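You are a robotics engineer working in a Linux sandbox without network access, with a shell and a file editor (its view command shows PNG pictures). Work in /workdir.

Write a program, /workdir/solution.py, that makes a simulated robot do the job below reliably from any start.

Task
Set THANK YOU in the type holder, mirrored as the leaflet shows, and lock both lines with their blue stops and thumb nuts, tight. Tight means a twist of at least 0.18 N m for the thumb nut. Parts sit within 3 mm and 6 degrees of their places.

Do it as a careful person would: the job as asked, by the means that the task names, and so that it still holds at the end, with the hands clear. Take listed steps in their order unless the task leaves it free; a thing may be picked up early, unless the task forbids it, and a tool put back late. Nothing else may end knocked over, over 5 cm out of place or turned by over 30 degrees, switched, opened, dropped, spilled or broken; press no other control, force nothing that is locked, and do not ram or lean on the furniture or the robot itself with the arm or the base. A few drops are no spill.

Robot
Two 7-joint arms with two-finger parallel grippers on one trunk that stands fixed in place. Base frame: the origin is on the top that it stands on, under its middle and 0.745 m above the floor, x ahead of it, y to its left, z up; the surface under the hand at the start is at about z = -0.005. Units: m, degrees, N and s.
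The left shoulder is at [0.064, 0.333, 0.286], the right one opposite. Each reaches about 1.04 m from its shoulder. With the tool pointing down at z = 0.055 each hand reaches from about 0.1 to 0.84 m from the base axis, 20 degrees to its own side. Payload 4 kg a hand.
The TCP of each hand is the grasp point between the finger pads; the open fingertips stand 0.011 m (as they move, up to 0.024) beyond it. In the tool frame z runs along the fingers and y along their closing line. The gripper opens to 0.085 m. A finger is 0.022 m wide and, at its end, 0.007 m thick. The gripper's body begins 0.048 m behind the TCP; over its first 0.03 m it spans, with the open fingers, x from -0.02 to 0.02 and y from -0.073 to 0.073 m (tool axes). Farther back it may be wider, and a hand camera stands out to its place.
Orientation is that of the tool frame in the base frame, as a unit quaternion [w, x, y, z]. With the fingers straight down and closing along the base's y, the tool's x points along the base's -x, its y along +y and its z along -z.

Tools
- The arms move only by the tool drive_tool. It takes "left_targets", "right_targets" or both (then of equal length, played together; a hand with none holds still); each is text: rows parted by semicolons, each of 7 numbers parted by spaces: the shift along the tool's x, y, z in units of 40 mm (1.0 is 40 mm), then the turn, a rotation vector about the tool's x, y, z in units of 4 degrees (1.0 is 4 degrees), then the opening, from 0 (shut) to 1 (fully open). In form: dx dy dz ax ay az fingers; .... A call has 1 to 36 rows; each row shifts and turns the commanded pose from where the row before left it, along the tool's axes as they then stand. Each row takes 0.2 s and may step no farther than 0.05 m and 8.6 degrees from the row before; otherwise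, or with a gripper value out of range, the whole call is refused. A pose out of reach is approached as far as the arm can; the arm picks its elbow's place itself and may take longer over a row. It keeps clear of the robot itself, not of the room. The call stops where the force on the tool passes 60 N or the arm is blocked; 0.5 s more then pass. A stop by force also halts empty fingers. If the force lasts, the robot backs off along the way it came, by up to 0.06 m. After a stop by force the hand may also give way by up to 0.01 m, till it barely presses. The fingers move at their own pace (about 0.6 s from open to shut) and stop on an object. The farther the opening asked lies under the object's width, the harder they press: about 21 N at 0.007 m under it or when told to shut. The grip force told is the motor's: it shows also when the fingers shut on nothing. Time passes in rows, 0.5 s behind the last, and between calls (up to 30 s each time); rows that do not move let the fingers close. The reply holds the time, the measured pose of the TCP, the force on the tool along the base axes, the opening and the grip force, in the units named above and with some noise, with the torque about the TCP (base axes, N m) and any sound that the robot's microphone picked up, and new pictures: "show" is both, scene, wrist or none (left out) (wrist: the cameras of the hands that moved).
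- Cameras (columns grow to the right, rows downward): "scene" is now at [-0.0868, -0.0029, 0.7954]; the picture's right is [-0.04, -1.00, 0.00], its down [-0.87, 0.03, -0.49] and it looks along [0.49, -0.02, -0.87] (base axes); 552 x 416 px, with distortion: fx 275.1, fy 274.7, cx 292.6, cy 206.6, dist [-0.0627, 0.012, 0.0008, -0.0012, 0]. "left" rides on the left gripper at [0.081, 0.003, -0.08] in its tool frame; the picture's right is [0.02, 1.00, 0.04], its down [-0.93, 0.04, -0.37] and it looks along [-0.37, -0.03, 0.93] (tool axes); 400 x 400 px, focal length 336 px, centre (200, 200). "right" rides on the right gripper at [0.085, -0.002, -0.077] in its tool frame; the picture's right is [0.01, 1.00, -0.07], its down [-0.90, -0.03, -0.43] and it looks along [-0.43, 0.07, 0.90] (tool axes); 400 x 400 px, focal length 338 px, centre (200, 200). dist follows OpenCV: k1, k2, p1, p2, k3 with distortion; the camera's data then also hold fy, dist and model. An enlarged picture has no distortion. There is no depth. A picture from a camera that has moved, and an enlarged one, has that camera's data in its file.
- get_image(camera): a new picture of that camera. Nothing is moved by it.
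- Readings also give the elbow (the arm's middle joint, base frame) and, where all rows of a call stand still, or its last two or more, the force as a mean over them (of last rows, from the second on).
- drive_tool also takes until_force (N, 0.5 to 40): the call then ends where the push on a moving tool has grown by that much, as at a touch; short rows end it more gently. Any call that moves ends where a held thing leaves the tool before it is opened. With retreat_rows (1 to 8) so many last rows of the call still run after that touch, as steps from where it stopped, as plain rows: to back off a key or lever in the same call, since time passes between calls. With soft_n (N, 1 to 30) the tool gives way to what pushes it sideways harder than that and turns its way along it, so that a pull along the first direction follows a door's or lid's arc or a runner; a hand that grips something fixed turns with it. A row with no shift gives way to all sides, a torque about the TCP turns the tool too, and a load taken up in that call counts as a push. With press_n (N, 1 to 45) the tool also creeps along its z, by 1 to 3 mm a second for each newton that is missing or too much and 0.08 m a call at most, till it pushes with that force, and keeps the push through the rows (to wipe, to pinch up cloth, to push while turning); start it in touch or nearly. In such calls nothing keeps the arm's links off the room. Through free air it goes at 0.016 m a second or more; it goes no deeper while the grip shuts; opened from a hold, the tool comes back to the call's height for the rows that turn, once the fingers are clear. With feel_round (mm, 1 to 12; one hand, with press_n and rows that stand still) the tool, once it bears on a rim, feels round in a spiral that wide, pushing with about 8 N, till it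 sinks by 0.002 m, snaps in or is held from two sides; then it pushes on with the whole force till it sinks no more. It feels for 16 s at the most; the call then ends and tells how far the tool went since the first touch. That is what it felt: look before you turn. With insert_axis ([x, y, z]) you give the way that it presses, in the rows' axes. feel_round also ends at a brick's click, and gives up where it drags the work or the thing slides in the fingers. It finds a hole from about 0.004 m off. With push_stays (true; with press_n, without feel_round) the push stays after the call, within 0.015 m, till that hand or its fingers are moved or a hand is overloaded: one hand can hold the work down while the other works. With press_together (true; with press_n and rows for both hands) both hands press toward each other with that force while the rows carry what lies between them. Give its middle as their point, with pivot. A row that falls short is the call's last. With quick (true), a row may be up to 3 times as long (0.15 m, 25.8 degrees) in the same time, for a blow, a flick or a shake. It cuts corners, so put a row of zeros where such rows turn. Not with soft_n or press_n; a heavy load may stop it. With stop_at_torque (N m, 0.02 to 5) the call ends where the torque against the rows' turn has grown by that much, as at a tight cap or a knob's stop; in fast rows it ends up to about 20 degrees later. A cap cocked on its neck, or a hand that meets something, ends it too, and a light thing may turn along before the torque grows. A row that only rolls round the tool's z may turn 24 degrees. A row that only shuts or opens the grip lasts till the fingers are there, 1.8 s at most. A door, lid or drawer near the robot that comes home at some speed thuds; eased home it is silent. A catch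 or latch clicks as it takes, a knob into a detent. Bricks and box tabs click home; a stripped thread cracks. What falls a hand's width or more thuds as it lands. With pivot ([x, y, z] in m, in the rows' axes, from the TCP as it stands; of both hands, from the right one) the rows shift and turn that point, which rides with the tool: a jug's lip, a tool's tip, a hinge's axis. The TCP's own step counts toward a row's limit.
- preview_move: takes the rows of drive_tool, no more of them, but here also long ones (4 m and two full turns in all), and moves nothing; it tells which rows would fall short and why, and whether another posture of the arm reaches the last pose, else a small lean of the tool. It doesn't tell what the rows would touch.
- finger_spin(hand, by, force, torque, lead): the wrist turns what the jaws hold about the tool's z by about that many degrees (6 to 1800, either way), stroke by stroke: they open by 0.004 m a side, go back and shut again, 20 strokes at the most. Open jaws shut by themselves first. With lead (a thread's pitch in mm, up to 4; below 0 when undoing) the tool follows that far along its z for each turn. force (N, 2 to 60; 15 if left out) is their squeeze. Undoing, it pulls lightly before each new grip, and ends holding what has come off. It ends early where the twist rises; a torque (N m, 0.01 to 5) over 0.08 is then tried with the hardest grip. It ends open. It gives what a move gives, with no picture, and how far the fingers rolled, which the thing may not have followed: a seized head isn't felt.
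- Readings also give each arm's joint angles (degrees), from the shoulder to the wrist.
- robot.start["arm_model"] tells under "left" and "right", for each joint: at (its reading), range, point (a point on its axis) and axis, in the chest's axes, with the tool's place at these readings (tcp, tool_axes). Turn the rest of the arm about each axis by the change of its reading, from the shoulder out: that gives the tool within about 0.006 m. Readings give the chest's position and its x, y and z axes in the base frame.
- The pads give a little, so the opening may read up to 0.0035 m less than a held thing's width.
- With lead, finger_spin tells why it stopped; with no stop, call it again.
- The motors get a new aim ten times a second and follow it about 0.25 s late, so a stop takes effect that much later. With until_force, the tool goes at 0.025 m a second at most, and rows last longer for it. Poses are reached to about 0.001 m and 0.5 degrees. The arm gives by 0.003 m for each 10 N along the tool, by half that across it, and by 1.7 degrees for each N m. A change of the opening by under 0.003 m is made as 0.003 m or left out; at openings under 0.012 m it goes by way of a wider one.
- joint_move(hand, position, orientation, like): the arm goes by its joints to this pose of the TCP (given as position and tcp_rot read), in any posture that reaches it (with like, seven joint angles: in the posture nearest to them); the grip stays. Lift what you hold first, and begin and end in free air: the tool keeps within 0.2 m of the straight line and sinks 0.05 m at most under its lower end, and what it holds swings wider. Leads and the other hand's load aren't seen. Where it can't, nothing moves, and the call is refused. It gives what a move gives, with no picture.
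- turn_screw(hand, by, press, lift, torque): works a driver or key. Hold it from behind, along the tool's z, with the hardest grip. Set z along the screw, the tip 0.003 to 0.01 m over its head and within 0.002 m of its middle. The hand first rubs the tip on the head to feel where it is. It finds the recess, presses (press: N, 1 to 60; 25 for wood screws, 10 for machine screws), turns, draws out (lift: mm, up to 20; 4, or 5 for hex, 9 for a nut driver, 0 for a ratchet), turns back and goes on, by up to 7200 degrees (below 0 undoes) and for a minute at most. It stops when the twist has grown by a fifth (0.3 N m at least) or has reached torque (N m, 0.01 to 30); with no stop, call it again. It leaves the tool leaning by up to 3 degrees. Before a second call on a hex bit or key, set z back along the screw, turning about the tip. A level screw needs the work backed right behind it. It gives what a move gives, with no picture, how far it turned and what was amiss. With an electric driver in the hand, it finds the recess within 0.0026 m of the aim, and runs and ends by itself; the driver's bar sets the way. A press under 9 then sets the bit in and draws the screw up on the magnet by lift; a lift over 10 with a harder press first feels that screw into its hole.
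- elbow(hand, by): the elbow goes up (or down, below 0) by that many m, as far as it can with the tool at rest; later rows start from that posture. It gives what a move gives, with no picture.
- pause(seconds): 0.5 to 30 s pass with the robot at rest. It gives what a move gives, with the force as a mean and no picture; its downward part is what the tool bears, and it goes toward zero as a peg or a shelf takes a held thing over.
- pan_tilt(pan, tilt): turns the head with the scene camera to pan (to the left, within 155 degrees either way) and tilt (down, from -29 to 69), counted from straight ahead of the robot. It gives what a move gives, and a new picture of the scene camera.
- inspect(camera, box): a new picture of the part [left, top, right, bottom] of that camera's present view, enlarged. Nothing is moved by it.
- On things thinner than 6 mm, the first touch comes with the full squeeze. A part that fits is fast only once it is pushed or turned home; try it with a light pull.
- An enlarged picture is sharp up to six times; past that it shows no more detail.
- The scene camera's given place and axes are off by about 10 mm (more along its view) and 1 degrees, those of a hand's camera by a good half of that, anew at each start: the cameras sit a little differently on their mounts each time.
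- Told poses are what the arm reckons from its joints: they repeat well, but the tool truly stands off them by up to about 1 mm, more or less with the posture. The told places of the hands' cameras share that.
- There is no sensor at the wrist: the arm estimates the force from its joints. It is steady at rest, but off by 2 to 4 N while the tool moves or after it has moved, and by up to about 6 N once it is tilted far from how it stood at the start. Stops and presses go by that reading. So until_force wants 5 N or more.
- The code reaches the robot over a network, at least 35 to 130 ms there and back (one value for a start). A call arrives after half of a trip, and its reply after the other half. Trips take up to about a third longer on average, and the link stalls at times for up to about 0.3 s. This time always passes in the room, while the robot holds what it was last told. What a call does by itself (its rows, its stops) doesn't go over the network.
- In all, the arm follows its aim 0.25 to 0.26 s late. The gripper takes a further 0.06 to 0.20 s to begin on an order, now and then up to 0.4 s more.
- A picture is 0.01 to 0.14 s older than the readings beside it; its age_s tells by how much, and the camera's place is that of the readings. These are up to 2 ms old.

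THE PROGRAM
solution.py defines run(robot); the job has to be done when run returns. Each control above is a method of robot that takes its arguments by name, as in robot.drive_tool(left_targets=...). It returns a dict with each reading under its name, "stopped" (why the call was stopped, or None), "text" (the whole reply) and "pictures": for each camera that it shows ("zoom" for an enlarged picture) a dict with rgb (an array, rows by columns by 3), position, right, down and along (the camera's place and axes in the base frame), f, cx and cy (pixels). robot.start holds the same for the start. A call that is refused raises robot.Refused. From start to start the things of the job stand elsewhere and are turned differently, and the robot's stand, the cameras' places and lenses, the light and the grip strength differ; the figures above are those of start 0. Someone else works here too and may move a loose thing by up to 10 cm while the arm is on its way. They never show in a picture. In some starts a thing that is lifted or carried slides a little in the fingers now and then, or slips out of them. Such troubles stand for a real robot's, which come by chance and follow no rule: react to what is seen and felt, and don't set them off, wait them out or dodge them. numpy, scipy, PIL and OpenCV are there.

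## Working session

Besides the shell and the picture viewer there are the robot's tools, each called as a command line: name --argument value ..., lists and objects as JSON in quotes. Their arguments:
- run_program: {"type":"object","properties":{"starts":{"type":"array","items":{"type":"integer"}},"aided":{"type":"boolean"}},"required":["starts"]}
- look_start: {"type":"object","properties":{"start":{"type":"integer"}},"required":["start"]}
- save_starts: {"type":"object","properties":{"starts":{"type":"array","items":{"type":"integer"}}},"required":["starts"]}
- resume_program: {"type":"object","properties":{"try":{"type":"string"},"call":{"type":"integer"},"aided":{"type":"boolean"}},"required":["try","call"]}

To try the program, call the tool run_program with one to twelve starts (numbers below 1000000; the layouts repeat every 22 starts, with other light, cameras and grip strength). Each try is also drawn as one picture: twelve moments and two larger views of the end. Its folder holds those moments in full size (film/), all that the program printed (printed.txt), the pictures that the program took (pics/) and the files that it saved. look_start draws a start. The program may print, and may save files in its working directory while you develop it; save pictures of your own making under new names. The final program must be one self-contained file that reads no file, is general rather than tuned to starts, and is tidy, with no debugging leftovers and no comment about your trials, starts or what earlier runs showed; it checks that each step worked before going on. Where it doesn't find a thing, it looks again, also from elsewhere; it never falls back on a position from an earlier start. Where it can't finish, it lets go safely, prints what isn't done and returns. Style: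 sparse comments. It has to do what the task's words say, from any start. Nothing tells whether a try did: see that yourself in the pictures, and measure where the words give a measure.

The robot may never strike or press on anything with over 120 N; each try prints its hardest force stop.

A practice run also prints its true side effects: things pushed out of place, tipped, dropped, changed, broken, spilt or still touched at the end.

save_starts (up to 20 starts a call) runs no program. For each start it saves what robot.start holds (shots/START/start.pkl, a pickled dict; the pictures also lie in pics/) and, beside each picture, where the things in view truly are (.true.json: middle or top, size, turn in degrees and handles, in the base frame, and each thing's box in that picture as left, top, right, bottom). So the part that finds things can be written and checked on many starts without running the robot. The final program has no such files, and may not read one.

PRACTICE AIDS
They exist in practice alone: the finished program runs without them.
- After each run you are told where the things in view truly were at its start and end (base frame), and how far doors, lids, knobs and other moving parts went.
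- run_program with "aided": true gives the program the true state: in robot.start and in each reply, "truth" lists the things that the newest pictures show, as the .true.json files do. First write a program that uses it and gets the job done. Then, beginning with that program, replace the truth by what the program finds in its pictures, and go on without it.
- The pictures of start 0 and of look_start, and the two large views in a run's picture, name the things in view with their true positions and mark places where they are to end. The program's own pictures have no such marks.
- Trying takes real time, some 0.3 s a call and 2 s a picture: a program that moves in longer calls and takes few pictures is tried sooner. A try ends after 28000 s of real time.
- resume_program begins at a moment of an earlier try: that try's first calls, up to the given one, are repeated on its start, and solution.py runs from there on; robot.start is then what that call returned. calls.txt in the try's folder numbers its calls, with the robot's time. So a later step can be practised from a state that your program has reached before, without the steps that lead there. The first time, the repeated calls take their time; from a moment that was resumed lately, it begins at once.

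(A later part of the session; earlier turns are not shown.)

run_program --starts '[28,33,50,55,38,29]'

```text
start 28: the program ran to its end; ended at 2161 s after 972 calls; force stops 0; side effects: none; picture: runs/028_start28/film.png
truly, at the start (base frame, m): letter t type middle [0.264, 0.387, 0.005], turned -84.0 degrees; letter h type middle [0.073, 0.607, 0.005], turned -67.0 degrees; letter a type middle [0.024, 0.544, 0.005], turned -83.0 degrees; letter k type middle [0.314, 0.314, 0.005], turned 16.0 degrees; letter y type middle [0.308, 0.408, 0.005], turned 80.0 degrees; letter o type middle [0.292, 0.591, 0.005], turned -58.0 degrees; short spacing block middle [0.251, 0.181, 0.003], turned -116.0 degrees; end stop middle [0.221, -0.146, 0.003], turned 111.0 degrees; long spacing block middle [0.097, 0.101, 0.003], turned 47.0 degrees; end stop middle [0.067, 0.195, 0.003], turned 166.0 degrees; thumb nut middle [0.313, 0.019, -0.001], turned -28.0 degrees; thumb nut middle [0.212, 0.096, -0.001], turned 99.0 degrees; type board middle [0.167, 0.498, -0.003], turned 95.0 degrees
truly, at the end (base frame, m): letter t type middle [0.118, 0.309, 0.016], turned 95.0 degrees; letter h type middle [0.119, 0.294, 0.016], turned 95.0 degrees; letter a type middle [0.121, 0.277, 0.016], turned 95.0 degrees; letter n type middle [0.123, 0.26, 0.016], turned 95.0 degrees; letter k type middle [0.124, 0.243, 0.016], turned 95.0 degrees; letter y type middle [0.166, 0.296, 0.016], turned 95.0 degrees; letter o type middle [0.167, 0.278, 0.016], turned 95.0 degrees; letter u type middle [0.169, 0.262, 0.016], turned 95.0 degrees; short spacing block middle [0.117, 0.321, 0.014], turned -85.0 degrees; end stop middle [0.171, 0.23, 0.014],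 turned 94.0 degrees; long spacing block middle [0.164, 0.317, 0.014], turned -85.0 degrees; end stop middle [0.126, 0.211, 0.014], turned 95.0 degrees; thumb nut middle [0.172, 0.219, 0.018], turned 63.0 degrees; thumb nut middle [0.127, 0.201, 0.018], turned 120.0 degrees
THANK YOU is set and both lines are locked.

start 33: the program ran to its end; ended at 1872 s after 839 calls; force stops 0; side effects: none; picture: runs/028_start33/film.png
truly, at the start (base frame, m): letter t type middle [0.422, -0.593, 0.012], turned 81.0 degrees; letter h type middle [0.5, -0.541, 0.004], turned 106.0 degrees; letter a type middle [0.386, -0.79, 0.004], turned -1.0 degrees; letter n type middle [0.318, -0.304, 0.004], turned -174.0 degrees; letter k type middle [0.274, -0.706, 0.004], turned 75.0 degrees; letter y type middle [0.218, -0.542, 0.004], turned 5.0 degrees; letter o type middle [0.318, -0.36, 0.004], turned 73.0 degrees; letter u type middle [0.189, -0.611, 0.004], turned 49.0 degrees; short spacing block middle [0.026, -0.264, 0.002], turned 59.0 degrees; end stop middle [0.132, -0.278, 0.002], turned -125.0 degrees; end stop middle [0.052, -0.423, 0.002], turned 165.0 degrees; thumb nut middle [0.27, -0.242, -0.001], turned 82.0 degrees; type board middle [0.379, -0.58, -0.003], turned -59.0 degrees; leaflet middle [0.487, -0.284, 0.134], turned -56.0 degrees
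truly, at the end (base frame, m): letter t type middle [0.298, -0.427, 0.016], turned -51.0 degrees; letter h type middle [0.289, -0.415, 0.016], turned 129.0 degrees; letter a type middle [0.277, -0.402, 0.016], turned -51.0 degrees; letter n type middle [0.267, -0.389, 0.016], turned 129.0 degrees; letter k type middle [0.256, -0.376, 0.016], turned -51.0 degrees; letter y type middle [0.251, -0.444, 0.016], turned -51.0 degrees; letter o type middle [0.24, -0.431, 0.016], turned -51.0 degrees; letter u type middle [0.229, -0.417, 0.016], turned -50.0 degrees; short spacing block middle [0.305, -0.437, 0.014], turned -51.0 degrees; end stop middle [0.235, -0.351, 0.014], turned -51.0 degrees; long spacing block middle [0.265, -0.46, 0.014], turned 129.0 degrees; end stop middle [0.209, -0.393, 0.014], turned -51.0 degrees; thumb nut middle [0.229, -0.343, 0.018], turned 22.0 degrees; thumb nut middle [0.202, -0.384, 0.018], turned -64.0 degrees; type board middle [0.379, -0.58, -0.003], turned -59.0 degrees; leaflet middle [-0.202, 0.546, 0.134], turned -51.0 degrees
THANK YOU is set and both lines are locked.

start 50: the program ran to its end; ended at 2517 s after 1144 calls; force stops 0; side effects: none; picture: runs/028_start50/film.png
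truly, at the start (base frame, m): letter t type middle [0.264, 0.387, 0.005], turned -84.0 degrees; letter h type middle [0.073, 0.607, 0.005], turned -67.0 degrees; letter a type middle [0.023, 0.544, 0.005], turned -83.0 degrees; letter k type middle [0.314, 0.314, 0.005], turned 16.0 degrees; letter y type middle [0.308, 0.408, 0.005], turned 80.0 degrees; letter o type middle [0.292, 0.591, 0.005], turned -58.0 degrees; short spacing block middle [0.251, 0.181, 0.003], turned -116.0 degrees; end stop middle [0.221, -0.146, 0.003], turned 111.0 degrees; long spacing block middle [0.097, 0.101, 0.003], turned 47.0 degrees; end stop middle [0.066, 0.195, 0.003], turned 166.0 degrees; thumb nut middle [0.313, 0.019, -0.001], turned -28.0 degrees; thumb nut middle [0.212, 0.097, -0.001], turned 99.0 degrees; type board middle [0.167, 0.498, -0.003], turned 95.0 degrees
truly, at the end (base frame, m): letter t type middle [0.119, 0.309, 0.016], turned 95.0 degrees; letter h type middle [0.119, 0.294, 0.016], turned -85.0 degrees; letter a type middle [0.121, 0.277, 0.016], turned 95.0 degrees; letter n type middle [0.122, 0.26, 0.016], turned -86.0 degrees; letter k type middle [0.124, 0.244, 0.016], turned 95.0 degrees; letter y type middle [0.166, 0.296, 0.016], turned 95.0 degrees; letter o type middle [0.167, 0.279, 0.016], turned 95.0 degrees; letter u type middle [0.168, 0.262, 0.016], turned 95.0 degrees; short spacing block middle [0.118, 0.321, 0.014], turned -85.0 degrees; end stop middle [0.171, 0.231, 0.014], turned 94.0 degrees; long spacing block middle [0.164, 0.317, 0.014], turned -85.0 degrees; end stop middle [0.126, 0.212, 0.014], turned 94.0 degrees; thumb nut middle [0.172, 0.219, 0.018], turned 37.0 degrees; thumb nut middle [0.127, 0.201, 0.018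], turned 118.0 degrees
THANK YOU is set and both lines are locked.

start 55: the program ran to its end; ended at 1726 s after 798 calls; force stops 0; side effects: none; picture: runs/028_start55/film.png
truly, at the start (base frame, m): letter t type middle [0.422, -0.593, 0.012], turned 81.0 degrees; letter h type middle [0.5, -0.541, 0.004], turned 106.0 degrees; letter a type middle [0.386, -0.79, 0.004], turned -1.0 degrees; letter n type middle [0.318, -0.304, 0.004], turned -174.0 degrees; letter k type middle [0.274, -0.706, 0.004], turned 75.0 degrees; letter o type middle [0.318, -0.36, 0.004], turned 73.0 degrees; letter u type middle [0.189, -0.611, 0.004], turned 49.0 degrees; short spacing block middle [0.026, -0.264, 0.002], turned 59.0 degrees; end stop middle [0.132, -0.278, 0.002], turned -125.0 degrees; end stop middle [0.052, -0.423, 0.002], turned 165.0 degrees; thumb nut middle [0.27, -0.242, -0.001], turned 82.0 degrees; leaflet middle [0.487, -0.284, 0.134], turned -56.0 degrees
truly, at the end (base frame, m): letter t type middle [0.298, -0.428, 0.016], turned -51.0 degrees; letter h type middle [0.288, -0.416, 0.016], turned 129.0 degrees; letter a type middle [0.277, -0.403, 0.016], turned -51.0 degrees; letter n type middle [0.266, -0.389, 0.016], turned 129.0 degrees; letter k type middle [0.256, -0.376, 0.016], turned -51.0 degrees; letter y type middle [0.251, -0.444, 0.016], turned -51.0 degrees; letter o type middle [0.24, -0.431, 0.016], turned -51.0 degrees; letter u type middle [0.229, -0.417, 0.016], turned -51.0 degrees; short spacing block middle [0.306, -0.437, 0.014], turned -51.0 degrees; end stop middle [0.236, -0.351, 0.014], turned -50.0 degrees; long spacing block middle [0.264, -0.46, 0.014], turned 129.0 degrees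; end stop middle [0.209, -0.392, 0.014], turned -51.0 degrees; thumb nut middle [0.202, -0.384, 0.018], turned -180.0 degrees; thumb nut middle [0.229, -0.343, 0.018], turned -28.0 degrees
THANK YOU is set and both lines are locked.

start 38: the program ran to its end; ended at 1573 s after 756 calls; force stops 0; side effects: none; picture: runs/028_start38/film.png
truly, at the start (base frame, m): letter t type middle [0.327, -0.504, 0.007], turned -140.0 degrees; letter h type middle [0.58, -0.624, 0.007], turned -28.0 degrees; letter a type middle [0.253, -0.462, 0.007], turned -118.0 degrees; letter n type middle [0.325, -0.451, 0.007], turned -68.0 degrees; letter k type middle [0.399, -0.612, 0.007], turned 172.0 degrees; letter y type middle [0.122, -0.233, 0.007], turned -28.0 degrees; letter o type middle [0.54, -0.445, 0.014], turned -93.0 degrees; letter u type middle [0.399, -0.667, 0.007], turned 148.0 degrees; short spacing block middle [0.206, -0.329, 0.005], turned 33.0 degrees; end stop middle [0.024, -0.246, 0.005], turned -121.0 degrees; long spacing block middle [0.355, -0.237, 0.005], turned -71.0 degrees; end stop middle [0.17, -0.372, 0.005], turned 156.0 degrees; thumb nut middle [0.205, -0.146, 0.001], turned 47.0 degrees; leaflet middle [0.519, -0.123, 0.12], turned -37.0 degrees; type board middle [0.492, -0.487, 0.0], turned -38.0 degrees
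truly, at the end (base frame, m): letter t type middle [0.362, -0.333, 0.018], turned -42.0 degrees; letter h type middle [0.351, -0.323, 0.018], turned -42.0 degrees; letter a type middle [0.339, -0.312, 0.018], turned -42.0 degrees; letter n type middle [0.327, -0.301, 0.018], turned -42.0 degrees; letter k type middle [0.315, -0.291, 0.018], turned -42.0 degrees; letter y type middle [0.32, -0.355, 0.018], turned -42.0 degrees; letter o type middle [0.308, -0.344, 0.018], turned -43.0 degrees; letter u type middle [0.296, -0.333, 0.018], turned -43.0 degrees; short spacing block middle [0.37, -0.341, 0.016], turned -42.0 degrees; end stop middle [0.273, -0.313, 0.016], turned -42.0 degrees; long spacing block middle [0.335, -0.369, 0.016], turned -42.0 degrees; end stop middle [0.293, -0.271, 0.016], turned -43.0 degrees; thumb nut middle [0.266, -0.306, 0.02], turned 163.0 degrees; thumb nut middle [0.285, -0.263, 0.02], turned 125.0 degrees; leaflet middle [0.519, -0.123, 0.12], turned -37.0 degrees
THANK YOU is set and both lines are locked.

start 29: the program ran to its end; ended at 1492 s after 697 calls; force stops 0; side effects: none; picture: runs/028_start29/film.png
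truly, at the start (base frame, m): letter t type middle [0.422, -0.694, 0.003], turned -68.0 degrees; letter h type middle [0.552, -0.449, 0.003], turned -36.0 degrees; letter a type middle [0.457, -0.57, 0.011], turned 166.0 degrees; letter n type middle [0.558, -0.601, 0.011], turned 158.0 degrees; letter k type middle [0.64, -0.504, 0.003], turned 153.0 degrees; letter y type middle [0.514, -0.397, 0.003], turned 7.0 degrees; letter o type middle [0.205, -0.386, 0.003], turned 149.0 degrees; letter u type middle [0.301, -0.477, 0.003], turned 20.0 degrees; end stop middle [0.351, -0.257, 0.001], turned -40.0 degrees; long spacing block middle [0.208, -0.186, 0.001], turned -79.0 degrees; end stop middle [0.067, -0.191, 0.001], turned 160.0 degrees; thumb nut middle [0.15, -0.328, -0.002], turned -164.0 degrees; type board middle [0.487, -0.554, -0.004], turned -59.0 degrees; leaflet middle [0.555, -0.186, 0.135], turned -53.0 degrees
truly, at the end (base frame, m): letter t type middle [0.389, -0.368, 0.015], turned -39.0 degrees; letter h type middle [0.377, -0.358, 0.015], turned -39.0 degrees; letter a type middle [0.363, -0.346, 0.015], turned -39.0 degrees; letter n type middle [0.349, -0.336, 0.015], turned 141.0 degrees; letter k type middle [0.336, -0.325, 0.015], turned -39.0 degrees; letter y type middle [0.346, -0.394, 0.015], turned -39.0 degrees; letter o type middle [0.332, -0.383, 0.015], turned 141.0 degrees; letter u type middle [0.318, -0.372, 0.015], turned -39.0 degrees; short spacing block middle [0.398, -0.375, 0.013], turned -39.0 degrees; end stop middle [0.311, -0.304, 0.013], turned -39.0 degrees; long spacing block middle [0.362, -0.407, 0.013], turned 141.0 degrees; end stop middle [0.292, -0.351, 0.013], turned -39.0 degrees; thumb nut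 middle [0.302, -0.297, 0.017], turned -140.0 degrees; thumb nut middle [0.284, -0.344, 0.017], turned 80.0 degrees
THANK YOU is set and both lines are locked.
```

```bash
cd /workdir && cat dev/sum.sh && N=60 dev/sum.sh 28 33 50 55 38 29 | cut -c1-170
```

```text
#!/bin/bash
# anomalies of the last run of each start
for s in "$@"; do d=$(ls -d /workdir/runs/*_start$s | tail -1); echo "== $s $(grep -o 'calibrate = [0-9.]*' $d/log.txt | head -1) $(tail -1 $d/log.txt | cut -c1-24)"
grep -E '!!|= False|SLOT.*False|REFUSED|TEXT|-> table|choose_plan.*None|Error|< search_holder|< read_letter' $d/log.txt | grep -vE '< advance|put_down =|< survey|< set_in !!|< pick !!.*met some|< approach !!.*(clear way|stopped|short)|< audit' | sed -E 's/  */ /g; s/ spacing block//g; s/ of line//g; s/\(the readings.*//; s/; the commanded.*//; s/(lower|travel|reach_in)\([^=!]*/\1 /; s/ at pose.*//; s/stopped in row [0-9]* \(.* hand\): //; s/Setback //; s/grip\[[^]]*\] //; s/ [0-9]*s\]/]/; s/\([0-9.]*s\)//' | cut -c1-${W:-110} | tail -n +${S:-1} | head -${N:-12}; done
== 28 calibrate = 0.9453 [ 972   2161s] cpu 385.5
[ 8] look([0.138 0.244 0.012], [0.48, 0.52], 0.04) = False 
[ 101] overlook([-0.0336 0.6283 0.0054], 0.42, arr(122, 3), arr(122,)) = False 
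[ 157] < recover = False 
[ 186] travel !! there is no clear way
[ 197] < recover = False 
[ 217] choose_plan(the T 1) = <plan right c22 lean10 -> table [0.326 0.158 0.004]> 
[ 251] choose_plan(the H 1) = <plan left c39 lean0 -> table [ 0.356 -0.112 0.004]> 
[ 253] travel !! the right arm fell short
[ 253] < use !! the right arm fell short
[ 254] choose_plan(the H 1) = <plan left c39 lean0 -> table [ 0.356 -0.112 0.004]> 
[ 309] SLOT the H 1 view309 False [ 2.65 -0.01] dz0.0 a0.6 s0.98
[ 311] SLOT the H 1 view311 False [2.75 0. ] dz0.0 a0.7 s0.96
[ 362] choose_plan(the K 1) = <plan left c21 lean10 -> table [0.076 0.708 0.004]> 
[ 432] < read_letter = <U [160.6 413.8 11.8] yaw58.7 tilt180 s0.97 m60 illegible> 
[ 435] < read_letter = <O [292.1 591.3 3.8] yaw122.1 tilt0 s0.97 m112> 
[ 435] choose_plan(the O 2) = <plan left c38 lean0 -> table [ 0.356 -0.112 0.004]> 
[ 477] choose_plan(the U 2) = <plan right c208 lean130 -> table [0.326 0.158 0.004]> 
[ 496] < read_letter = <U [328.3 157.2 3.6] yaw60.3 tilt90 s0.89 m82> 
[ 496] choose_plan(the U 2) = <plan right c78 lean60 -> table [ 0.356 -0.112 0.004]> 
== 33 calibrate = 0.9549 [ 839   1872s] cpu 195.7
[ 68] choose_plan(the short 1) = <plan right c61 lean40 -> table [0.2 0.006 0.004]> 
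[ 82] REFUSED joint_move it found no way there; nothing moved
[ 82] take_posture(pose[ 328.5 -175. 450. ]h30.0l0.0) !! Refused it found no way there; nothing moved
[ 118] < pick !! the held thing left the tool
[ 327] choose_plan(the stop 1) = <plan left c61 lean20 -> table [ 0.21 -0.004 0.004]> 
[ 364] choose_plan(the stop 2) = <plan right c132 lean30 -> table [0.2 0.006 0.004]> 
[ 366] travel !! the left arm fell short
[ 366] < use !! the left arm fell short
[ 367] choose_plan(the stop 2) = <plan right c132 lean30 -> table [0.2 0.006 0.004]> 
[ 394] < pick !! the held thing left the tool
[ 399] choose_plan(the stop 2) = <plan right c17 lean0 -> table [0.35 0.046 0.004]> 
== 50 calibrate = 0.9501 [1144   2517s] cpu 458.7
[ 101] travel !! there is no clear way
[ 110] < recover = False 
[ 129] choose_plan(the T 1) = <plan right c26 lean10 -> table [ 0.346 -0.11 0.006]> 
[ 164] choose_plan(the H 1) = <plan left c39 lean0 -> table [ 0.346 -0.11 0.006]> 
[ 191] travel !! the left arm fell short
[ 191] < put_down !! the left arm fell short
[ 200] < recover = False 
[ 217] SLOT the H 1 view217 False [ 2.82 -0.22] dz-0.0 a0.7 s0.91
[ 219] SLOT the H 1 view219 False [ 3.29 -0.1 ] dz-0.0 a0.0 s0.86
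[ 221] SLOT the H 1 view221 False [ 2.95 -0.12] dz0.0 a0.5 s0.83
[ 223] SLOT the H 1 view223 False [ 2.96 -0.08] dz-0.0 a0.4 s0.79
[ 225] SLOT the H 1 view225 False [ 3.03 -0.23] dz0.0 a1.1 s0.85
[ 227] SLOT the H 1 view227 False [ 2.83 -0.18] dz-0.0 a0.1 s0.81
[ 229] SLOT the H 1 view229 False [ 2.99 -0.09] dz0.0 a0.1 s0.82
[ 229] < set_in = False 
[ 254] < recover = False 
[ 281] < recover = False 
[ 303] SLOT the H 1 view303 False [2.21 0.05] dz-0.0 a0.2 s0.95
[ 305] SLOT the H 1 view305 False [2.85 0.17] dz-0.0 a1.2 s0.87
[ 307] SLOT the H 1 view307 False [2.46 0.13] dz-0.0 a0.1 s0.77
[ 309] SLOT the H 1 view309 False [2.63 0.3 ] dz-0.0 a0.2 s0.78
[ 311] SLOT the H 1 view311 False [2.63 0.13] dz-0.0 a0.2 s0.87
[ 313] SLOT the H 1 view313 False [2.5 0.15] dz-0.0 a0.8 s0.84
[ 315] SLOT the H 1 view315 False [2.41 0.26] dz-0.0 a1.3 s0.84
[ 315] < set_in = False 
[ 334] SLOT the H 1 view334 False [2.51 0.1 ] dz-0.0 a0.4 s0.89
[ 336] SLOT the H 1 view336 False [2.74 0.16] dz-0.0 a0.8 s0.90
[ 338] SLOT the H 1 view338 False [2.56 0.25] dz-0.0 a0.1 s0.80
[ 340] SLOT the H 1 view340 False [2.47 0.12] dz-0.0 a0.2 s0.92
[ 340] < set_in = False 
[ 399] choose_plan(the K 1) = <plan left c22 lean10 -> table [0.026 0.69 0.006]> 
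[ 462] choose_plan(the O 2) = <plan left c38 lean0 -> table [ 0.346 -0.11 0.006]> 
[ 512] < read_letter = <N [162.2 419.9 6. ] yaw57.8 tilt180 s1.00 m77 illegible> 
[ 512] choose_plan(the U 2) = <plan right c228 lean130 -> table [ 0.346 -0.11 0.006]> 
[ 531] < read_letter = <U [ 347.2 -110.9 5.7] yaw-139.7 tilt90 s0.91 m79> 
[ 531] choose_plan(the U 2) = <plan right c68 lean50 -> table [0.316 0.17 0.006]> 
[ 590] < recover = False 
[ 659] < recover = False 
[ 690] < approach !! the nut is not as it was
== 55 calibrate = 0.9564 [ 798   1726s] cpu 219.5
[ 91] choose_plan(the short 1) = <plan right c68 lean40 -> table [0.19 0.006 0.002]> 
[ 214] travel !! the left arm fell short
[ 237] < pick !! the N is not between the fingers
[ 245] < approach !! the N is not as it was
[ 354] choose_plan(the stop 1) = <plan right c66 lean40 -> table [ 0.31 -0.774 0.002]> 
[ 387] choose_plan(the stop 2) = <plan right c137 lean30 -> table [0.19 0.006 0.002]> 
== 38 calibrate = 0.9049 [ 756   1573s] cpu 234.9
[ 95] choose_plan(the short 1) = <plan right c39 lean30 -> table [0.2 0.014 0.006]> 
[ 177] < pick !! the H is not between the fingers
[ 184] < approach !! the H is not as it was
[ 265] choose_plan(the Y 2) = <plan right c37 lean30 -> table [0.2 0.014 0.007]> 
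[ 339] choose_plan(the stop 1) = <plan right c44 lean30 -> table [ 0.48 -0.696 0.006]> 
[ 376] choose_plan(the stop 2) = <plan right c65 lean40 -> table [ 0.48 -0.696 0.006]> 
== 29 calibrate = 0.9778 [ 697   1492s] cpu 239.0
[ 300] choose_plan(the stop 2) = <plan left c43 lean0 -> table [0.216 0.003 0.001]> 
[ 354] choose_plan(the nut 1) = <plan left c58 lean20 -> table [ 0.196 -0.097 -0.002]> 
[ 526] TEXT left hand out of reach, approached as far as the arm can: row 24 (row 24: the arm would meet the r
[ 526] travel !! the left arm fell short
```

```bash
cd /workdir && cat dev/lg.sh; W=170 N=90 dev/lg.sh 50 88 282
```

```text
#!/bin/bash
# lg.sh start from to
d=$(ls -d /workdir/runs/*_start$1 | tail -1)
awk -F'[][ ]+' -v a=$2 -v b=$3 '$2>=a && $2<=b' $d/log.txt | grep -vE "use\(|stroke|identify.*None|STOPPED.*changed by|look|pick\(\)|set_in\(\)|< advance|approach\(|recover\(\)$|put_down\(\)|${X:-zzz}" | sed -E 's/  */ /g; s/ [0-9]*s\]/]/; s/\([0-9.]*s\)//; s/pose//g; s/identify\([^=]*/id /; s/ spacing block//g; s/; the commanded.*//; s/out of reach, approached as far as the arm can//; s/= None//; s/, arr\([0-9, ]*\)//; s/Setback //; s/stopped in row [0-9]* \([a-z]* hand\): //' | cut -c1-${W:-150} | head -${N:-40}
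[ 89] close_line([123.2 240.1 41.1]h93.9l40.1, [-0.0688 0.9976 0. ])  at [123.4 241.2 41.9]h93.8l40.0 F[-0.3 -0.2 2.9] open20.4 
[ 92] SLOT the short of line 1 view92 True [-0.28 0.2 ] dz0.0 a0.1 s0.98
[ 92] < set_in = True 
[ 92] advance(the long of line 2)
[ 92] find(long, None) = <long [ 94.9 104.7 4.5] yaw46.5 tilt0 s0.99 m98> 
[ 92] choose_plan(the long of line 2) = <plan right c57 grip[16. 0. 26.7] lean20 -> the long of line 2> 
[ 94] travel([149.7 162.4 103.8]h-133.5l20.0)  j[ 70 51 -9 70 -3 77 151] 
[ 97] id = <long [ 95.4 102.8 4.5] yaw46.5 tilt0 s0.95 m105> 
[ 97] < approach = <long [ 95.4 102.8 4.5] yaw46.5 tilt0 s0.99 m98> 
[ 99] reach_in([106.4 114.4 31.2]h-133.5l20.0)  at [105.4 114.7 31.2]h-133.3l20.3 F[-0.4 1.4 0.4] open31.6 
[ 101] < pick  at [106.3 114.8 71.6]h-133.3l20.3 F[-2.7 1.6 0.1] open20.4 
[ 101] travel([165.8 299.9 91.8]h93.9l20.0) !! there is no clear way
[ 101] < set_in !! there is no clear way
[ 104] travel([ 353.7 -123.6 71.1]h120.0l20.0)  j[ 23 32 7 122 -40 38 137] 
[ 105] check_hold() = view105 grip [19.1 0. 27.6]h-179.9l28.2 
[ 106] travel([ 355.4 -126.6 72.1]h120.1l28.2)  j[ 15 35 5 120 -44 45 146] 
[ 108] lower([ 355.4 -126.6 32.1]h120.1l28.2, True) = -0.001503 at [ 354.9 -126.3 30.6]h119.9l28.3 F[-1. 0.8 -1.1] open20.4 
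[ 110] < put_down = False 
[ 110] < recover = False 
[ 110] advance(the long of line 2)
[ 110] find(long, [ 0.3459 -0.1101 0.0045]) = <long [ 345.9 -110.1 4.5] yaw-60.0 tilt0 s0.99 m98> 
[ 110] choose_plan(the long of line 2) = <plan right c45 grip[16. 0. 26.7] lean20 -> the long of line 2> 
[ 111] travel([ 385.7 -179.1 103.8]h120.0l20.0)  j[ 17 29 12 117 -33 48 138] 
[ 114] id = <long [ 344.9 -108.1 4.5] yaw-61.5 tilt0 s1.00 m124> 
[ 114] < approach = <long [ 344.9 -108.1 4.5] yaw-61.5 tilt0 s0.99 m98> 
[ 116] reach_in([ 352.5 -122.1 31.2]h118.5l20.0)  at [ 352. -121.6 30.6]h118.3l19.9 F[ 0. 0.1 -0.1] open31.6 
[ 118] < pick  at [ 353.3 -122. 70.7]h118.3l19.9 F[-1.5 0.8 -1. ] open20.4 
[ 119] travel([165.8 300.2 91.6]h93.9l20.0)  j[ 92 46 23 86 -39 36 45] 
[ 121] check_hold() = view121 grip [15.7 -0.3 26.5]h-180.0l20.0 
[ 123] lower([164.7 300.3 41.7]h94.0l20.0, False) = 0.001087 at [165.2 300.2 42.8]h94.0l20.2 F[0.1 0.6 1.4] open20.4 
[ 126] close_line([164.5 302.7 41.7]h94.0l20.0, [-0.0694 0.9976 0. ])  at [165. 302.7 42.7]h94.0l20.2 F[-0.6 -1.5 2.4] open20.4 
[ 129] SLOT the long of line 2 view129 True [0.13 0.05] dz0.0 a0.8 s0.90
[ 129] < set_in = True 
[ 129] advance(the T of line 1)
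[ 129] find(T, None) = <T [264.9 387.9 6. ] yaw-84.1 tilt0 s0.96 m107> 
[ 129] choose_plan(the T of line 1) = <plan right c26 grip[ 5.1 0. 19.3] lean10 -> table [ 0.346 -0.11 0.006]> 
[ 131] travel([270.5 333. 107.9]h95.9l10.0)  j[ 78 57 18 54 -22 64 36] 
[ 134] id = <T [263.7 389.2 6. ] yaw-84.5 tilt0 s0.86 m161> 
[ 134] < approach = <T [263.7 389.2 6. ] yaw-84.5 tilt0 s0.96 m107> 
[ 136] reach_in([264.2 384.2 25.3]h95.5l10.0)  at [264.1 384. 25.4]h95.2l10.0 F[-2.2 0.5 1. ] open31.6 
[ 138] < pick  at [264.6 384.3 65.3]h95.2l10.0 F[-1.7 0.7 -1. ] open20.4 
[ 139] travel([ 348.5 -114.6 65.5]h120.0l10.0)  j[ 30 30 3 122 -22 30 112] 
[ 140] check_hold() = view140 grip [ 4.2 0.4 22. ]h180.0l9.3 
[ 142] lower([ 348.3 -113.5 28. ]h120.0l9.3, True) = -0.001802 at [ 348.2 -113.4 26.2]h119.9l9.2 F[-1.4 1.2 -1. ] open20.4 
[ 144] < put_down = False 
[ 144] advance(the T of line 1)
[ 144] find(T, [ 0.3459 -0.1101 0.006 ]) = <T [ 345.9 -110.1 6. ] yaw-60.0 tilt0 s0.96 m107> 
[ 144] choose_plan(the T of line 1) = <plan right c87 grip[-13.2 0. 26.2] lean30 -> the T of line 1> 
[ 146] travel([301.6 -33.4 92.6]h-60.0l30.0)  j[ 81 40 18 103 16 57 -136] 
[ 149] id = <T [ 344.6 -110.3 6. ] yaw-59.2 tilt0 s0.97 m143> 
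[ 149] < approach = <T [ 344.6 -110.3 6. ] yaw-59.2 tilt0 s0.96 m107> 
[ 151] reach_in([337.8 -98.9 32.2]h-59.2l30.0)  at [338.3 -98.7 31.5]h-59.2l30.3 F[-1. 1.8 1.2] open31.6 
[ 153] < pick  at [338.2 -98.4 71.7]h-59.5l30.3 F[-2.1 1.3 -0.7] open20.4 
[ 154] travel([124.4 222.9 92.3]h93.9l30.0)  j[ 66 37 -18 113 53 4 -37] 
[ 156] check_hold() = view156 grip [-13.8 0.3 26.4]h0.0l29.7 
[ 158] lower([124.5 221.1 43.1]h94.0l29.7, False) = 0.001066 at [125. 220.7 44.2]h94.0l29.4 F[0.1 0.3 1.4] open20.4 
[ 161] close_line([123.8 231.6 43.1]h94.0l29.7, [-0.0692 0.9976 0. ])  at [123.8 234.1 44. ]h93.8l29.9 F[ 1. -0.9 3.2] open20.4 
[ 164] SLOT the T of line 1 view164 True [0.9 0.13] dz0.0 a0.4 s0.81
[ 164] < set_in = True 
[ 164] advance(the H of line 1)
[ 164] find(H, None) = <H [ 71.6 609.5 6. ] yaw113.0 tilt0 s0.94 m118> 
[ 164] choose_plan(the H of line 1) = <plan left c39 grip[ 0.2 0. 17.6] lean0 -> table [ 0.346 -0.11 0.006]> 
[ 167] travel([ -76.8 -705.9 450. ]h-110.0l0.0)  j[-111 12 0 66 0 102 0] 
[ 167] calibrate()
[ 168] travel([191.8 298.6 154.6]h-90.9l14.0)  j[-18 4 -28 140 0 51 82] 
[ 171] travel([165.4 194.5 238.5]h-95.5l0.0)  j[ 14 -16 -26 132 -8 64 60] 
[ 173] travel([203.2 299.8 202.6]h5.2l14.0)  j[-16 -6 -8 136 -10 62 8] 
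[ 176] travel([126. 222.3 207.5]h-82.2l14.0)  j[ 20 -19 -46 138 0 60 19] 
[ 178] travel([177. 287.5 235.3]h26.6l14.0)  j[-19 -12 -38 131 -1 72 -42] 
[ 180] travel([126.3 201.7 159.5]h10.8l14.0)  j[ 10 10 -67 138 15 53 -100] 
[ 181] < calibrate = 0.9501 fix[-2.2 -8.3 11.2] [ 0.12 -0.06 0.32] holder [139.9 327.7 11.6]h94.5l0.0 
[ 182] travel([ 85.2 577.5 113.6]h113.0l0.0)  j[-95 13 -12 137 6 30 -35] 
[ 185] id = <H [ 71.8 608.9 6. ] yaw113.4 tilt0 s0.91 m196> 
[ 185] < approach = <H [ 71.8 608.9 6. ] yaw113.4 tilt0 s0.94 m118> 
[ 187] reach_in([ 71.8 609. 23.6]h113.4l0.0)  at [ 72.5 610.1 23.5]h113.4l0.1 F[-0.4 0.3 1. ] open31.6 
[ 189] < pick  at [ 71.8 609.8 63.2]h113.4l0.4 F[ 3.5 -1.5 -2.4] open20.4 
[ 191] SHORT [ 350.8 -110. 60.5]h-59.7l0.4 goal [ 346.4 -110.9 63.6]h-60.0l0.0 [ 32 54 -45 87 44 58 -30]
[ 191] travel([ 346.4 -110.9 63.6]h-60.0l0.0) !! the left arm fell short
[ 191] < put_down !! the left arm fell short
[ 195] travel([ 346.4 -110.9 63.6]h-60.0l0.0)  j[ 47 46 -16 88 16 49 -10] 
[ 196] check_hold() = view196 grip [ 4.8 -0. 21.5]h0.0l1.8 
[ 198] lower([ 348.3 -114.2 27.4]h-60.0l1.8, True) = -0.001729 at [ 347.6 -114. 25.7]h-60.2l1.9 F[ 1.5 0.4 -1.9] open20.4 
[ 200] < put_down = False 
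[ 200] < recover = False 
[ 200] advance(the H of line 1)
[ 200] find(H, [ 0.3459 -0.1101 0.006 ]) = <H [ 345.9 -110.1 6. ] yaw-60.0 tilt0 s0.94 m118> 
[ 200] choose_plan(the H of line 1) = <plan left c83 grip[10.5 0. 27. ] lean30 -> the H of line 1> 
[ 201] travel([ 364.9 -143. 80.6]h-60.0l30.0)  j[ 55 76 -14 23 13 112 -1] 
[ 202] id = <H [ 347.7 -115.3 6. ] yaw-61.7 tilt0 s0.93 m103> 
[ 202] < approach = <H [ 347.7 -115.3 6. ] yaw-61.7 tilt0 s0.94 m118> 
```

```bash
cd /workdir && X='SLOT|travel.*j\[|id =|approach|find\(|pick  at|audit' W=150 N=70 dev/lg.sh 50 202 365; X='SLOT.*True|travel.*j\[|id =|approach =|find\(|pick  at|audit' W=150 N=36 dev/lg.sh 50 572 692
```

```text
[ 202] id = <H [ 347.7 -115.3 6. ] yaw-61.7 tilt0 s0.93 m103> 
[ 204] reach_in([ 352.7 -124.6 32.9]h-61.7l30.0)  at [ 352.5 -124.9 33.9]h-62.0l30.0 F[ 2.9 -0.9 -0.8] open31.6 
[ 206] < pick  at [ 352.8 -125.7 74.3]h-62.0l30.0 F[ 0.8 -0.4 -1.8] open20.4 
[ 209] check_hold() = view209 grip [14.4 -0.3 30.3]h0.0l30.1 
[ 211] lower([125.5 213.7 45.5]h-85.4l30.1, False) = 0.0005199 at [126.1 213.4 46. ]h-85.5l30.0 F[ 1.8 -0.2 -1.5] open20.4 
[ 214] close_line([124.1 232.2 45.5]h-85.4l30.1, [-0.0792 0.9969 0. ])  at [124.5 234.8 46.1]h-85.4l29.9 F[-0.3 -2.9 1.9] open20.4 
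[ 229] < set_in = False 
[ 229] advance(the H of line 1)
[ 229] choose_plan(the H of line 1) = <plan left c84 grip[-14.7 0. 24.8] lean40 -> the H of line 1> 
[ 234] id = <H [123.4 245.5 16.7] yaw94.0 tilt0 s0.82 m177> 
[ 236] reach_in([124.5 230.8 41.5]h-86.0l40.0)  at [124. 230.6 41.1]h-86.0l39.9 F[ 1.5 -0.8 -1.8] open30.8 
[ 238] < pick  at [123.9 230.5 81.4]h-85.9l39.9 F[ 2.1 -1.3 -2.8] open20.4 
[ 241] check_hold() = view241 grip [-25.7 -0.1 20.6]h-180.0l58.6 
[ 241] < set_in !! the H has slid too far in the fingers
[ 248] check_hold() = view248 grip [-20.1 0. 25.7]h180.0l42.2 
[ 252] lower([ 46. 689.9 31.7]h-0.0l42.2, True) = -0.0006637 at [ 46. 690.2 31. ]h0.0l42.1 F[ 1.2 -0.4 -3. ] open20.4 
[ 254] < put_down = False 
[ 254] < recover = False 
[ 254] advance(the H of line 1)
[ 254] choose_plan(the H of line 1) = <plan left c79 grip[14.4 0. 24.7] lean30 -> the H of line 1> 
[ 258] id = <H [ 21.5 689.8 6. ] yaw178.9 tilt0 s0.96 m209> 
[ 260] reach_in([ 7.1 690.1 30.7]h178.9l30.0)  at [ 7.1 690.1 30.7]h178.7l30.0 F[-0.5 -0.1 -0.2] open31.6 
[ 262] < pick  at [ 7.6 690. 71. ]h178.7l30.0 F[ 0.7 -3.1 -1.1] open20.4 
[ 268] check_hold() = view268 grip [31.8 -0. 14.7]h0.0l60.6 
[ 268] < set_in !! the H has slid too far in the fingers
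[ 275] check_hold() = view275 grip [19.5 0.5 27.3]h-0.0l31.0 
[ 279] lower([ 6.3 689.4 33.2]h180.0l31.0, True) = -0.00212 at [ 6.2 689.5 31.1]h179.8l30.9 F[ 1. -1.2 -2. ] open20.4 
[ 281] < put_down = False 
[ 281] < recover = False 
[ 281] advance(the H of line 1)
[ 281] choose_plan(the H of line 1) = <plan left c79 grip[14.4 0. 24.7] lean30 -> the H of line 1> 
[ 285] id = <H [ 20.5 689.8 6. ] yaw179.9 tilt0 s0.96 m191> 
[ 287] reach_in([ 6.1 689.8 30.7]h179.9l30.0)  at [ 6.2 689.2 31. ]h-179.9l30.1 F[ 0.2 0.1 -1.3] open31.6 
[ 289] < pick  at [ 5.9 689.6 70.8]h-179.9l30.0 F[ 0.1 -0.4 -1.3] open20.4 
[ 295] check_hold() = view295 grip [19. 0. 27.6]h-0.0l30.3 
[ 297] lower([124.9 224.9 42.8]h-85.5l30.3, False) = 0.0009341 at [125.3 225.7 43.7]h-85.2l30.5 F[ 2.4 -0.4 -0.7] open20.4 
[ 300] close_line([124.7 227.4 42.8]h-85.5l30.3, [-0.0789 0.9969 0. ])  at [124.4 229.5 42.7]h-85.8l30.5 F[ 4.8 -1.9 -0.8] open20.4 
[ 315] < set_in = False 
[ 315] advance(the H of line 1)
[ 315] choose_plan(the H of line 1) = <plan left c84 grip[-14.7 0. 24.8] lean40 -> the H of line 1> 
[ 319] id = <H [123.1 245.6 16.7] yaw94.5 tilt0 s0.79 m174> 
[ 321] reach_in([124.3 230.9 41.5]h-85.5l40.0)  at [124.8 229.8 41.3]h-85.4l40.3 F[ 2.4 -0.8 -1.6] open30.8 
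[ 323] < pick  at [124.6 229.7 81.5]h-85.4l40.3 F[ 0.9 -2.2 -0.2] open20.4 
[ 326] check_hold() = view326 grip [-17.8 0.1 26.4]h-180.0l38.8 
[ 328] lower([124.6 226.8 41.5]h-85.5l38.8, False) = 0.001156 at [124.7 227.4 42.7]h-85.5l38.5 F[ 3.7 -1.8 -1.6] open20.4 
[ 331] close_line([122.5 253.2 41.5]h-85.5l38.8, [-0.0784 0.9969 0. ])  at [122.5 254.8 41.9]h-85.5l38.6 F[ 2.5 -1.8 -0.9] open20.4 
[ 340] < set_in = False 
[ 340] advance(the H of line 1)
[ 340] choose_plan(the H of line 1) = <plan left c83 grip[-14.7 0. 24.8] lean40 -> the H of line 1> 
[ 344] id = <H [121.5 269.2 16.7] yaw94.8 tilt0 s0.87 m181> 
[ 346] reach_in([122.7 254.5 41.5]h-85.2l40.0)  at [122.1 254.4 41.3]h-85.0l40.1 F[ 2.1 -2. -1.1] open30.8 
[ 348] < pick  at [122.7 254.3 81.5]h-85.0l40.1 F[ 1.3 -0.9 -1.5] open20.4 
[ 351] check_hold() = view351 grip [-18.9 0.2 26.7]h180.0l38.2 
[ 353] lower([122.9 249.5 41.8]h-85.5l38.2, False) = 0.00113 at [122.9 248.5 42.9]h-85.6l38.2 F[ 1.7 -1.9 -1.2] open20.4 
[ 356] close_line([122.7 252. 41.8]h-85.5l38.2, [-0.0784 0.9969 0. ])  at [122.9 252.9 42.3]h-85.6l38.2 F[ 0.6 -2.6 -0.8] open20.4 
[ 359] < set_in = True 
[ 359] advance(the A of line 1)
[ 359] choose_plan(the A of line 1) = <plan left c62 grip[-15.2 0. 25.3] lean40 -> the A of line 1> 
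[ 364] id = <A [ 22.6 550.4 6. ] yaw-83.0 tilt0 s0.92 m204> 
[ 575] id = <stop [ 66. 196.4 4.5] yaw165.1 tilt0 s0.95 m241> 
[ 577] reach_in([ 64.3 196.9 30.6]h165.1l30.0)  at [ 64. 197.7 31. ]h165.0l30.2 F[-2.3 1.4 0.6] open30.8 
[ 579] < pick  at [ 64.5 197.2 71.3]h165.0l30.3 F[-1.4 1.4 -1.2] open20.4 
[ 582] check_hold() = view582 grip [-2.1 0.4 21.8]h0.0l40.4 
[ 582] < set_in !! the stop has slid too far in the fingers
[ 586] check_hold() = view586 grip [-1.1 -0.3 26.6]h0.1l39.0 
[ 588] lower([ 346.7 -110.9 31.1]h120.1l39.0, True) = -0.0008241 at [ 346.9 -109.9 30.3]h120.4l38.8 F[-1.3 0.7 0.5] open20.4 
[ 590] < put_down = False 
[ 590] < recover = False 
[ 590] advance(the stop of line 1)
[ 590] choose_plan(the stop of line 1) = <plan right c69 grip[ 1.8 0. 26. ] lean30 -> the stop of line 1> 
[ 594] id = <stop [ 346.4 -108.5 4.5] yaw119.6 tilt0 s0.91 m154> 
[ 596] reach_in([ 345.5 -107. 30.6]h119.6l30.0)  at [ 345.1 -106.4 30.6]h119.9l30.0 F[-0.8 0.8 -0.4] open31.6 
[ 598] < pick  at [ 345.2 -107.3 71.4]h120.0l30.1 F[-1. 1.4 -1.3] open20.4 
[ 601] check_hold() = view601 grip [ 2. -0.3 26.2]h0.1l29.9 
[ 603] lower([125.6 215. 41.5]h94.0l29.9, True) = 0.0009675 at [125.7 215. 42.5]h94.0l29.7 F[-1.1 0.1 1.5] open20.4 
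[ 606] < set_in = True 
[ 606] advance(the stop of line 2)
[ 606] choose_plan(the stop of line 2) = <plan right c33 grip[10.4 0. 25.9] lean0 -> the stop of line 2> 
[ 610] id = <stop [ 221. -143.3 4.5] yaw110.7 tilt0 s0.98 m182> 
[ 612] reach_in([ 217.3 -133.6 30.4]h110.7l0.0)  at [ 217.4 -133. 30.9]h110.8l0.1 F[-1.6 1.6 0.5] open31.6 
[ 614] < pick  at [ 217.4 -132.8 71. ]h110.8l0.1 F[-1.4 0.7 -0.6] open20.4 
[ 618] check_hold() = view618 grip [12.7 0.2 27.8]h0.0l0.4 
[ 620] lower([169.1 244.8 43. ]h93.9l0.4, True) = 0.008182 at [168.9 245.3 51.2]h93.9l0.6 F[-1.1 0.7 2. ] open20.4 
[ 623] check_hold() = view623 grip [12.5 0.2 28. ]h0.0l0.5 
[ 625] lower([169.2 243.4 43.1]h93.9l0.5, True) = 0.008376 at [169.2 243.8 51.5]h93.9l0.3 F[-1.2 1.1 0.1] open20.4 
[ 628] check_hold() = view628 grip [12.7 0.1 27.9]h0.0l0.6 
[ 630] lower([169.2 245.8 43. ]h93.9l0.6, True) = 0.008571 at [169.5 245.4 51.6]h93.9l1.1 F[-1.3 0.6 -0.3] open20.4 
[ 633] check_hold() = view633 grip [12.7 0.3 27.8]h0.1l0.5 
[ 635] lower([168.1 244.4 43. ]h93.9l0.5, True) = 0.008496 at [168.9 244.7 51.5]h94.1l0.4 F[-1.2 0.9 1.8] open20.4 
[ 638] check_hold() = view638 grip [12.8 0.1 27.7]h0.1l0.5 
[ 640] lower([170. 244.9 42.9]h94.0l0.5, True) = 0.008696 at [169.5 244.9 51.6]h94.0l0.4 F[-1.6 0.5 0.8] open20.4 
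[ 643] check_hold() = view643 grip [11.3 0.4 27.6]h0.2l1.4 
[ 645] lower([169.3 241.2 42.8]h94.0l1.4, True) = 0.0168 at [168.7 241.9 59.6]h94.0l1.4 F[-1.2 1.5 -0.7] open20.4 
[ 648] check_hold() = view648 grip [10.5 0.3 27.5]h0.2l6.5 
[ 650] lower([169.1 244.6 42.7]h94.1l6.5, True) = 0.02219 at [169.4 245.5 64.9]h94.0l6.4 F[-1.2 1.8 0.2] open20.4 
```

```bash
cd /workdir && cat dev/src/d_edges.py; cat dev/show.py; python3 dev/show.py 3 0.5 50:196,209,241,268,618,582; grep -n 'calibrate =' runs/028_start{28,50}/log.txt | cut -c1-170
```

```text
def strokes_along(lines, spacing):
    """Cuts polylines into short strokes; each is its middle and a point a little farther on."""
    strokes = []
    for line in lines:
        for start, end in itertools.pairwise(np.asarray(line, float)):
            count = max(1, round(length(end - start) / spacing))
            middles = start + np.outer((np.arange(count) + 0.5) / count, end - start)
            strokes.append(np.stack([middles, middles + 0.1 * spacing * unit(end - start)], 1))
    return np.concatenate(strokes)


def nearest_edges(view, strokes, senses, reach):
    """For strokes in pixels: the normal, the way along it to an edge, and its contrast."""
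    tangent = unit(strokes[:, 1] - strokes[:, 0])
    normal = np.column_stack([tangent[:, 1], -tangent[:, 0]])
    offsets = np.arange(-reach - 1, reach + 1.25, 0.5)
    line = strokes[:, :1] + offsets[:, None] * normal[:, None]
    profile = sum(sample(view.tones(0.9), line + s * tangent[:, None]) for s in (-2, 0, 2)) / 3
    change = profile[:, 2:] - profile[:, :-2]
    strength = np.where(senses[:, None] == 0, length(change) / np.sqrt(3), senses[:, None] * change.mean(-1))
    offsets = offsets[2:-2]
    before, middle, after = strength[:, :-2], strength[:, 1:-1], strength[:, 2:]
    peaks = np.where((middle >= before) & (middle >= after), np.maximum(middle, 0), 0)
    best = np.argmax(np.sqrt(peaks.clip(0, 0.1)) * np.exp(-0.5 * (offsets / reach) ** 2), 1)
    pick = np.arange(len(best)), best
    bend = np.minimum(before[pick] - 2 * middle[pick] + after[pick], -1e-6)
    offset = offsets[best] + np.clip(0.25 * (before[pick] - after[pick]) / bend, -0.25, 0.25)
    return normal, offset, peaks[pick]


def clearness(contrast):
    return np.clip((contrast - 0.006) / 0.016, 0, 1)


class Model:
    """The edges that a thing shows. A stroke's sense is +1 if its left is the brighter side,
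    -1 if its right is, and 0 if either may be."""

    def __init__(self, lines_by_sense, spacing, scale, boxes=()):
        groups = {sense: strokes_along(lines, spacing) for sense, lines in lines_by_sense.items()}
        self.strokes = np.concatenate(list(groups.values())) * scale * MM
        self.spacing = spacing * scale * MM
        self.senses = np.repeat(list(groups), [len(group) for group in groups.values()])
        self.boxes = [(frame(pose[:3, 3] * scale * MM, pose[:3, :3]), half * scale * MM)
                      for pose, half in boxes]

    def facing(self, view, pose):
        return ~screened(self.strokes[:, 0], (view.eye - pose[:3, 3]) @ pose[:3, :3], self.boxes)

    def match(self, view, pose, reach):
        """The strokes that a picture shows, their pixels, and the edges next to them."""
        seen = self.facing(view, pose) & view.sees(apply(pose, self.strokes[:, 0]))
        seen[:2] |= seen.sum() < 2
        pixels = view.project(apply(pose, self.strokes[seen]))
        return self.strokes[seen, 0], pixels[:, 0], *nearest_edges(view, pixels, self.senses[seen], reach)

    def rate(self, views, pose):
        shares, merit = [], 0.0
        for view in views:
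            _, pixels, _, offset, contrast = self.match(view, pose, 3)
            spacing = self.spacing * view.pixels_per_m(pose[:3, 3])
            own = 1 / np.sum(np.clip(1 - length(pixels[:, None] - pixels) / spacing, 0, 1), 1)
            hit = clearness(contrast) * np.clip(2.2 - abs(offset), 0, 1)
            shares.append(own @ hit / max(own.sum(), 20))
            merit += own @ (hit * np.clip(0.5 + 6 * contrast, 0, 1) - 0.3 * (1 - hit))
        return Sighting(self, pose, min(shares), merit)

    def fit(self, views, pose, spreads, reaches=(6, 4, 3, 2), axes=np.eye(3)):
        """Moves the model onto the edges in the pictures. The spreads tell how far it is
        expected to shift (mm) along the axes and to turn (degrees) about them."""
        spreads = np.concatenate([np.multiply(spreads[:3], MM), np.radians(spreads[3:])])
        pivot = frame(pose[:3, 3], axes)
        inner, values = inverse(pivot) @ pose, np.zeros(6)
        for reach in reaches:
            poses = np.array([pivot @ nudge((values + 1e-3 * step) * spreads) @ inner
                              for step in np.eye(7, 6, -1)])
            equations = []
            for view in views:
                points, pixels, normal, offset, contrast = self.match(view, poses[0], reach)
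                slopes = np.sum((view.project(apply(poses[1:], points)) - pixels) * normal, -1).T / 1e-3
                equations.append((slopes, offset, clearness(contrast)))
            slopes, offset, weight = map(np.concatenate, zip(*equations))
            change = np.zeros(6)
            for width in (reach, reach / 2, reach / 3):
                trust = weight / (1 + ((offset - slopes @ change) / width) ** 2) ** 2
                change = np.linalg.solve(slopes.T @ (slopes * trust[:, None]) + np.eye(6),
                                         slopes.T @ (offset * trust) - values)
            values = values + change
        return self.rate(views, pivot @ nudge(values * spreads) @ inner)


@dataclass(eq=False)
class Sighting:
    """A model at a pose, with the share of it that lies on edges and how much edge it explains."""

    shape: Model
    pose: np.ndarray
    share: float = 1.0
    merit: float = 0.0
    legible: bool = True
    circled: bool = False
    relays: int = 0

    @property
    def place(self):
        return self.pose[:3, 3]


def merit_of(sighting):
    return sighting.merit


class EdgeMap:
    """How clear an edge of each direction is at each pixel, for searching round a point."""

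    DIRECTIONS = 12

    def __init__(self, view, point, radius):
        density = view.pixels_per_m(point)
        self.view, self.shrink = view, min(0.7, 1300 / density)
        self.reach = int(radius * density * self.shrink) + 1
        tones = cv2.resize(view.tones(0.7 / self.shrink), None, fx=self.shrink, fy=self.shrink)
        across, down = (cv2.Sobel(tones, -1, *order) / 8 for order in ((1, 0), (0, 1)))
        angles = np.arange(self.DIRECTIONS) * np.pi / self.DIRECTIONS
        slopes = np.stack([length(across * np.cos(a) + down * np.sin(a)) for a in angles])
        steepest = slopes.max(0)
        sharp = steepest - cv2.morphologyEx(steepest, cv2.MORPH_OPEN, np.ones((7, 7)))
        maps = sharp ** 2 / (sharp ** 2 + 0.03 ** 2) * (slopes / (steepest + 1e-9)) ** 8
        margin, side = self.reach + 1, 2 * self.reach + 1
        maps = np.pad(maps.astype(np.float32), ((0, 0), (margin, margin), (margin, margin)))
        self.windows = np.lib.stride_tricks.sliding_window_view(maps, (side, side), (1, 2))

    def slide(self, shape, pose, normal=Z):
        """Slides a model within a plane to where it lies on edges best."""
        view, place = self.view, pose[:3, 3]
        strokes = apply(pose, shape.strokes[shape.facing(view, pose)])
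        weights = 1 + (strokes[:, 0, 2] > place[2] + 2.5 * MM).astype(np.float32)  # upper edges show best
        strokes = view.project(strokes)
        angles = bearing(strokes[:, 1] - strokes[:, 0]) + 90
        k = np.rint(angles * self.DIRECTIONS / 180).astype(int) % self.DIRECTIONS
        cells = np.rint((strokes[:, 0] + 0.5) * self.shrink + 0.5).astype(int)
        u, v = np.clip(cells, 0, np.array(self.windows.shape[2:0:-1]) - 1).T
        clarity = np.tensordot(weights, self.windows[k, v, u], 1) / max(weights.sum(), 1)
        row, column = np.unravel_index(np.argmax(clarity), clarity.shape)
        ray = view.rays(view.project(place) + (np.array([column, row]) - self.reach) / self.shrink)
        place = view.eye + ray * ((place - view.eye) @ normal) / (ray @ normal)
        return Sighting(shape, frame(place, pose[:3, :3]), 0, (clarity.max() - 0.15) * len(k) ** 0.4)
exec(open('/workdir/dev/dv.py').read())
cols=int(sys.argv[1]);k=float(sys.argv[2]);ims=[]
for a in sys.argv[3:]:
    r,ns=a.split(':')
    for n in ns.split(','): ims.append(label(cv2.resize(lv(r,int(n)).rgb,None,fx=k,fy=k,interpolation=cv2.INTER_CUBIC if k>1 else cv2.INTER_AREA),f'{r[-8:]}:{n}'))
save('a',tile(ims,cols))
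runs/028_start28/log.txt:42:[  30     65s] < calibrate = 0.9453 fix[-1.3 -3.3  4.9] [-0.55 -0.67 -0.28] holder pose[139.9 327.   10.7]h94.7l0.0 (8.4s)
runs/028_start28/log.txt:297:[ 270    599s]     < calibrate = 0.9453 fix[ 4.2 -5.1 -3.3] [ 0.2   0.29 -0.55] holder pose[140.7 326.7  12.1]h94.2l0.0 (8.7s)
runs/028_start50/log.txt:41:[  29     61s] < calibrate = 0.9501 fix[  6.4   2.6 -11. ] [-0.17 -0.35  0.52] holder pose[140.5 328.7  12.9]h93.9l0.0 (8.5s)
runs/028_start50/log.txt:212:[ 181    409s]     < calibrate = 0.9501 fix[-2.2 -8.3 11.2] [ 0.12 -0.06  0.32] holder pose[139.9 327.7  11.6]h94.5l0.0 (8.5s)
```

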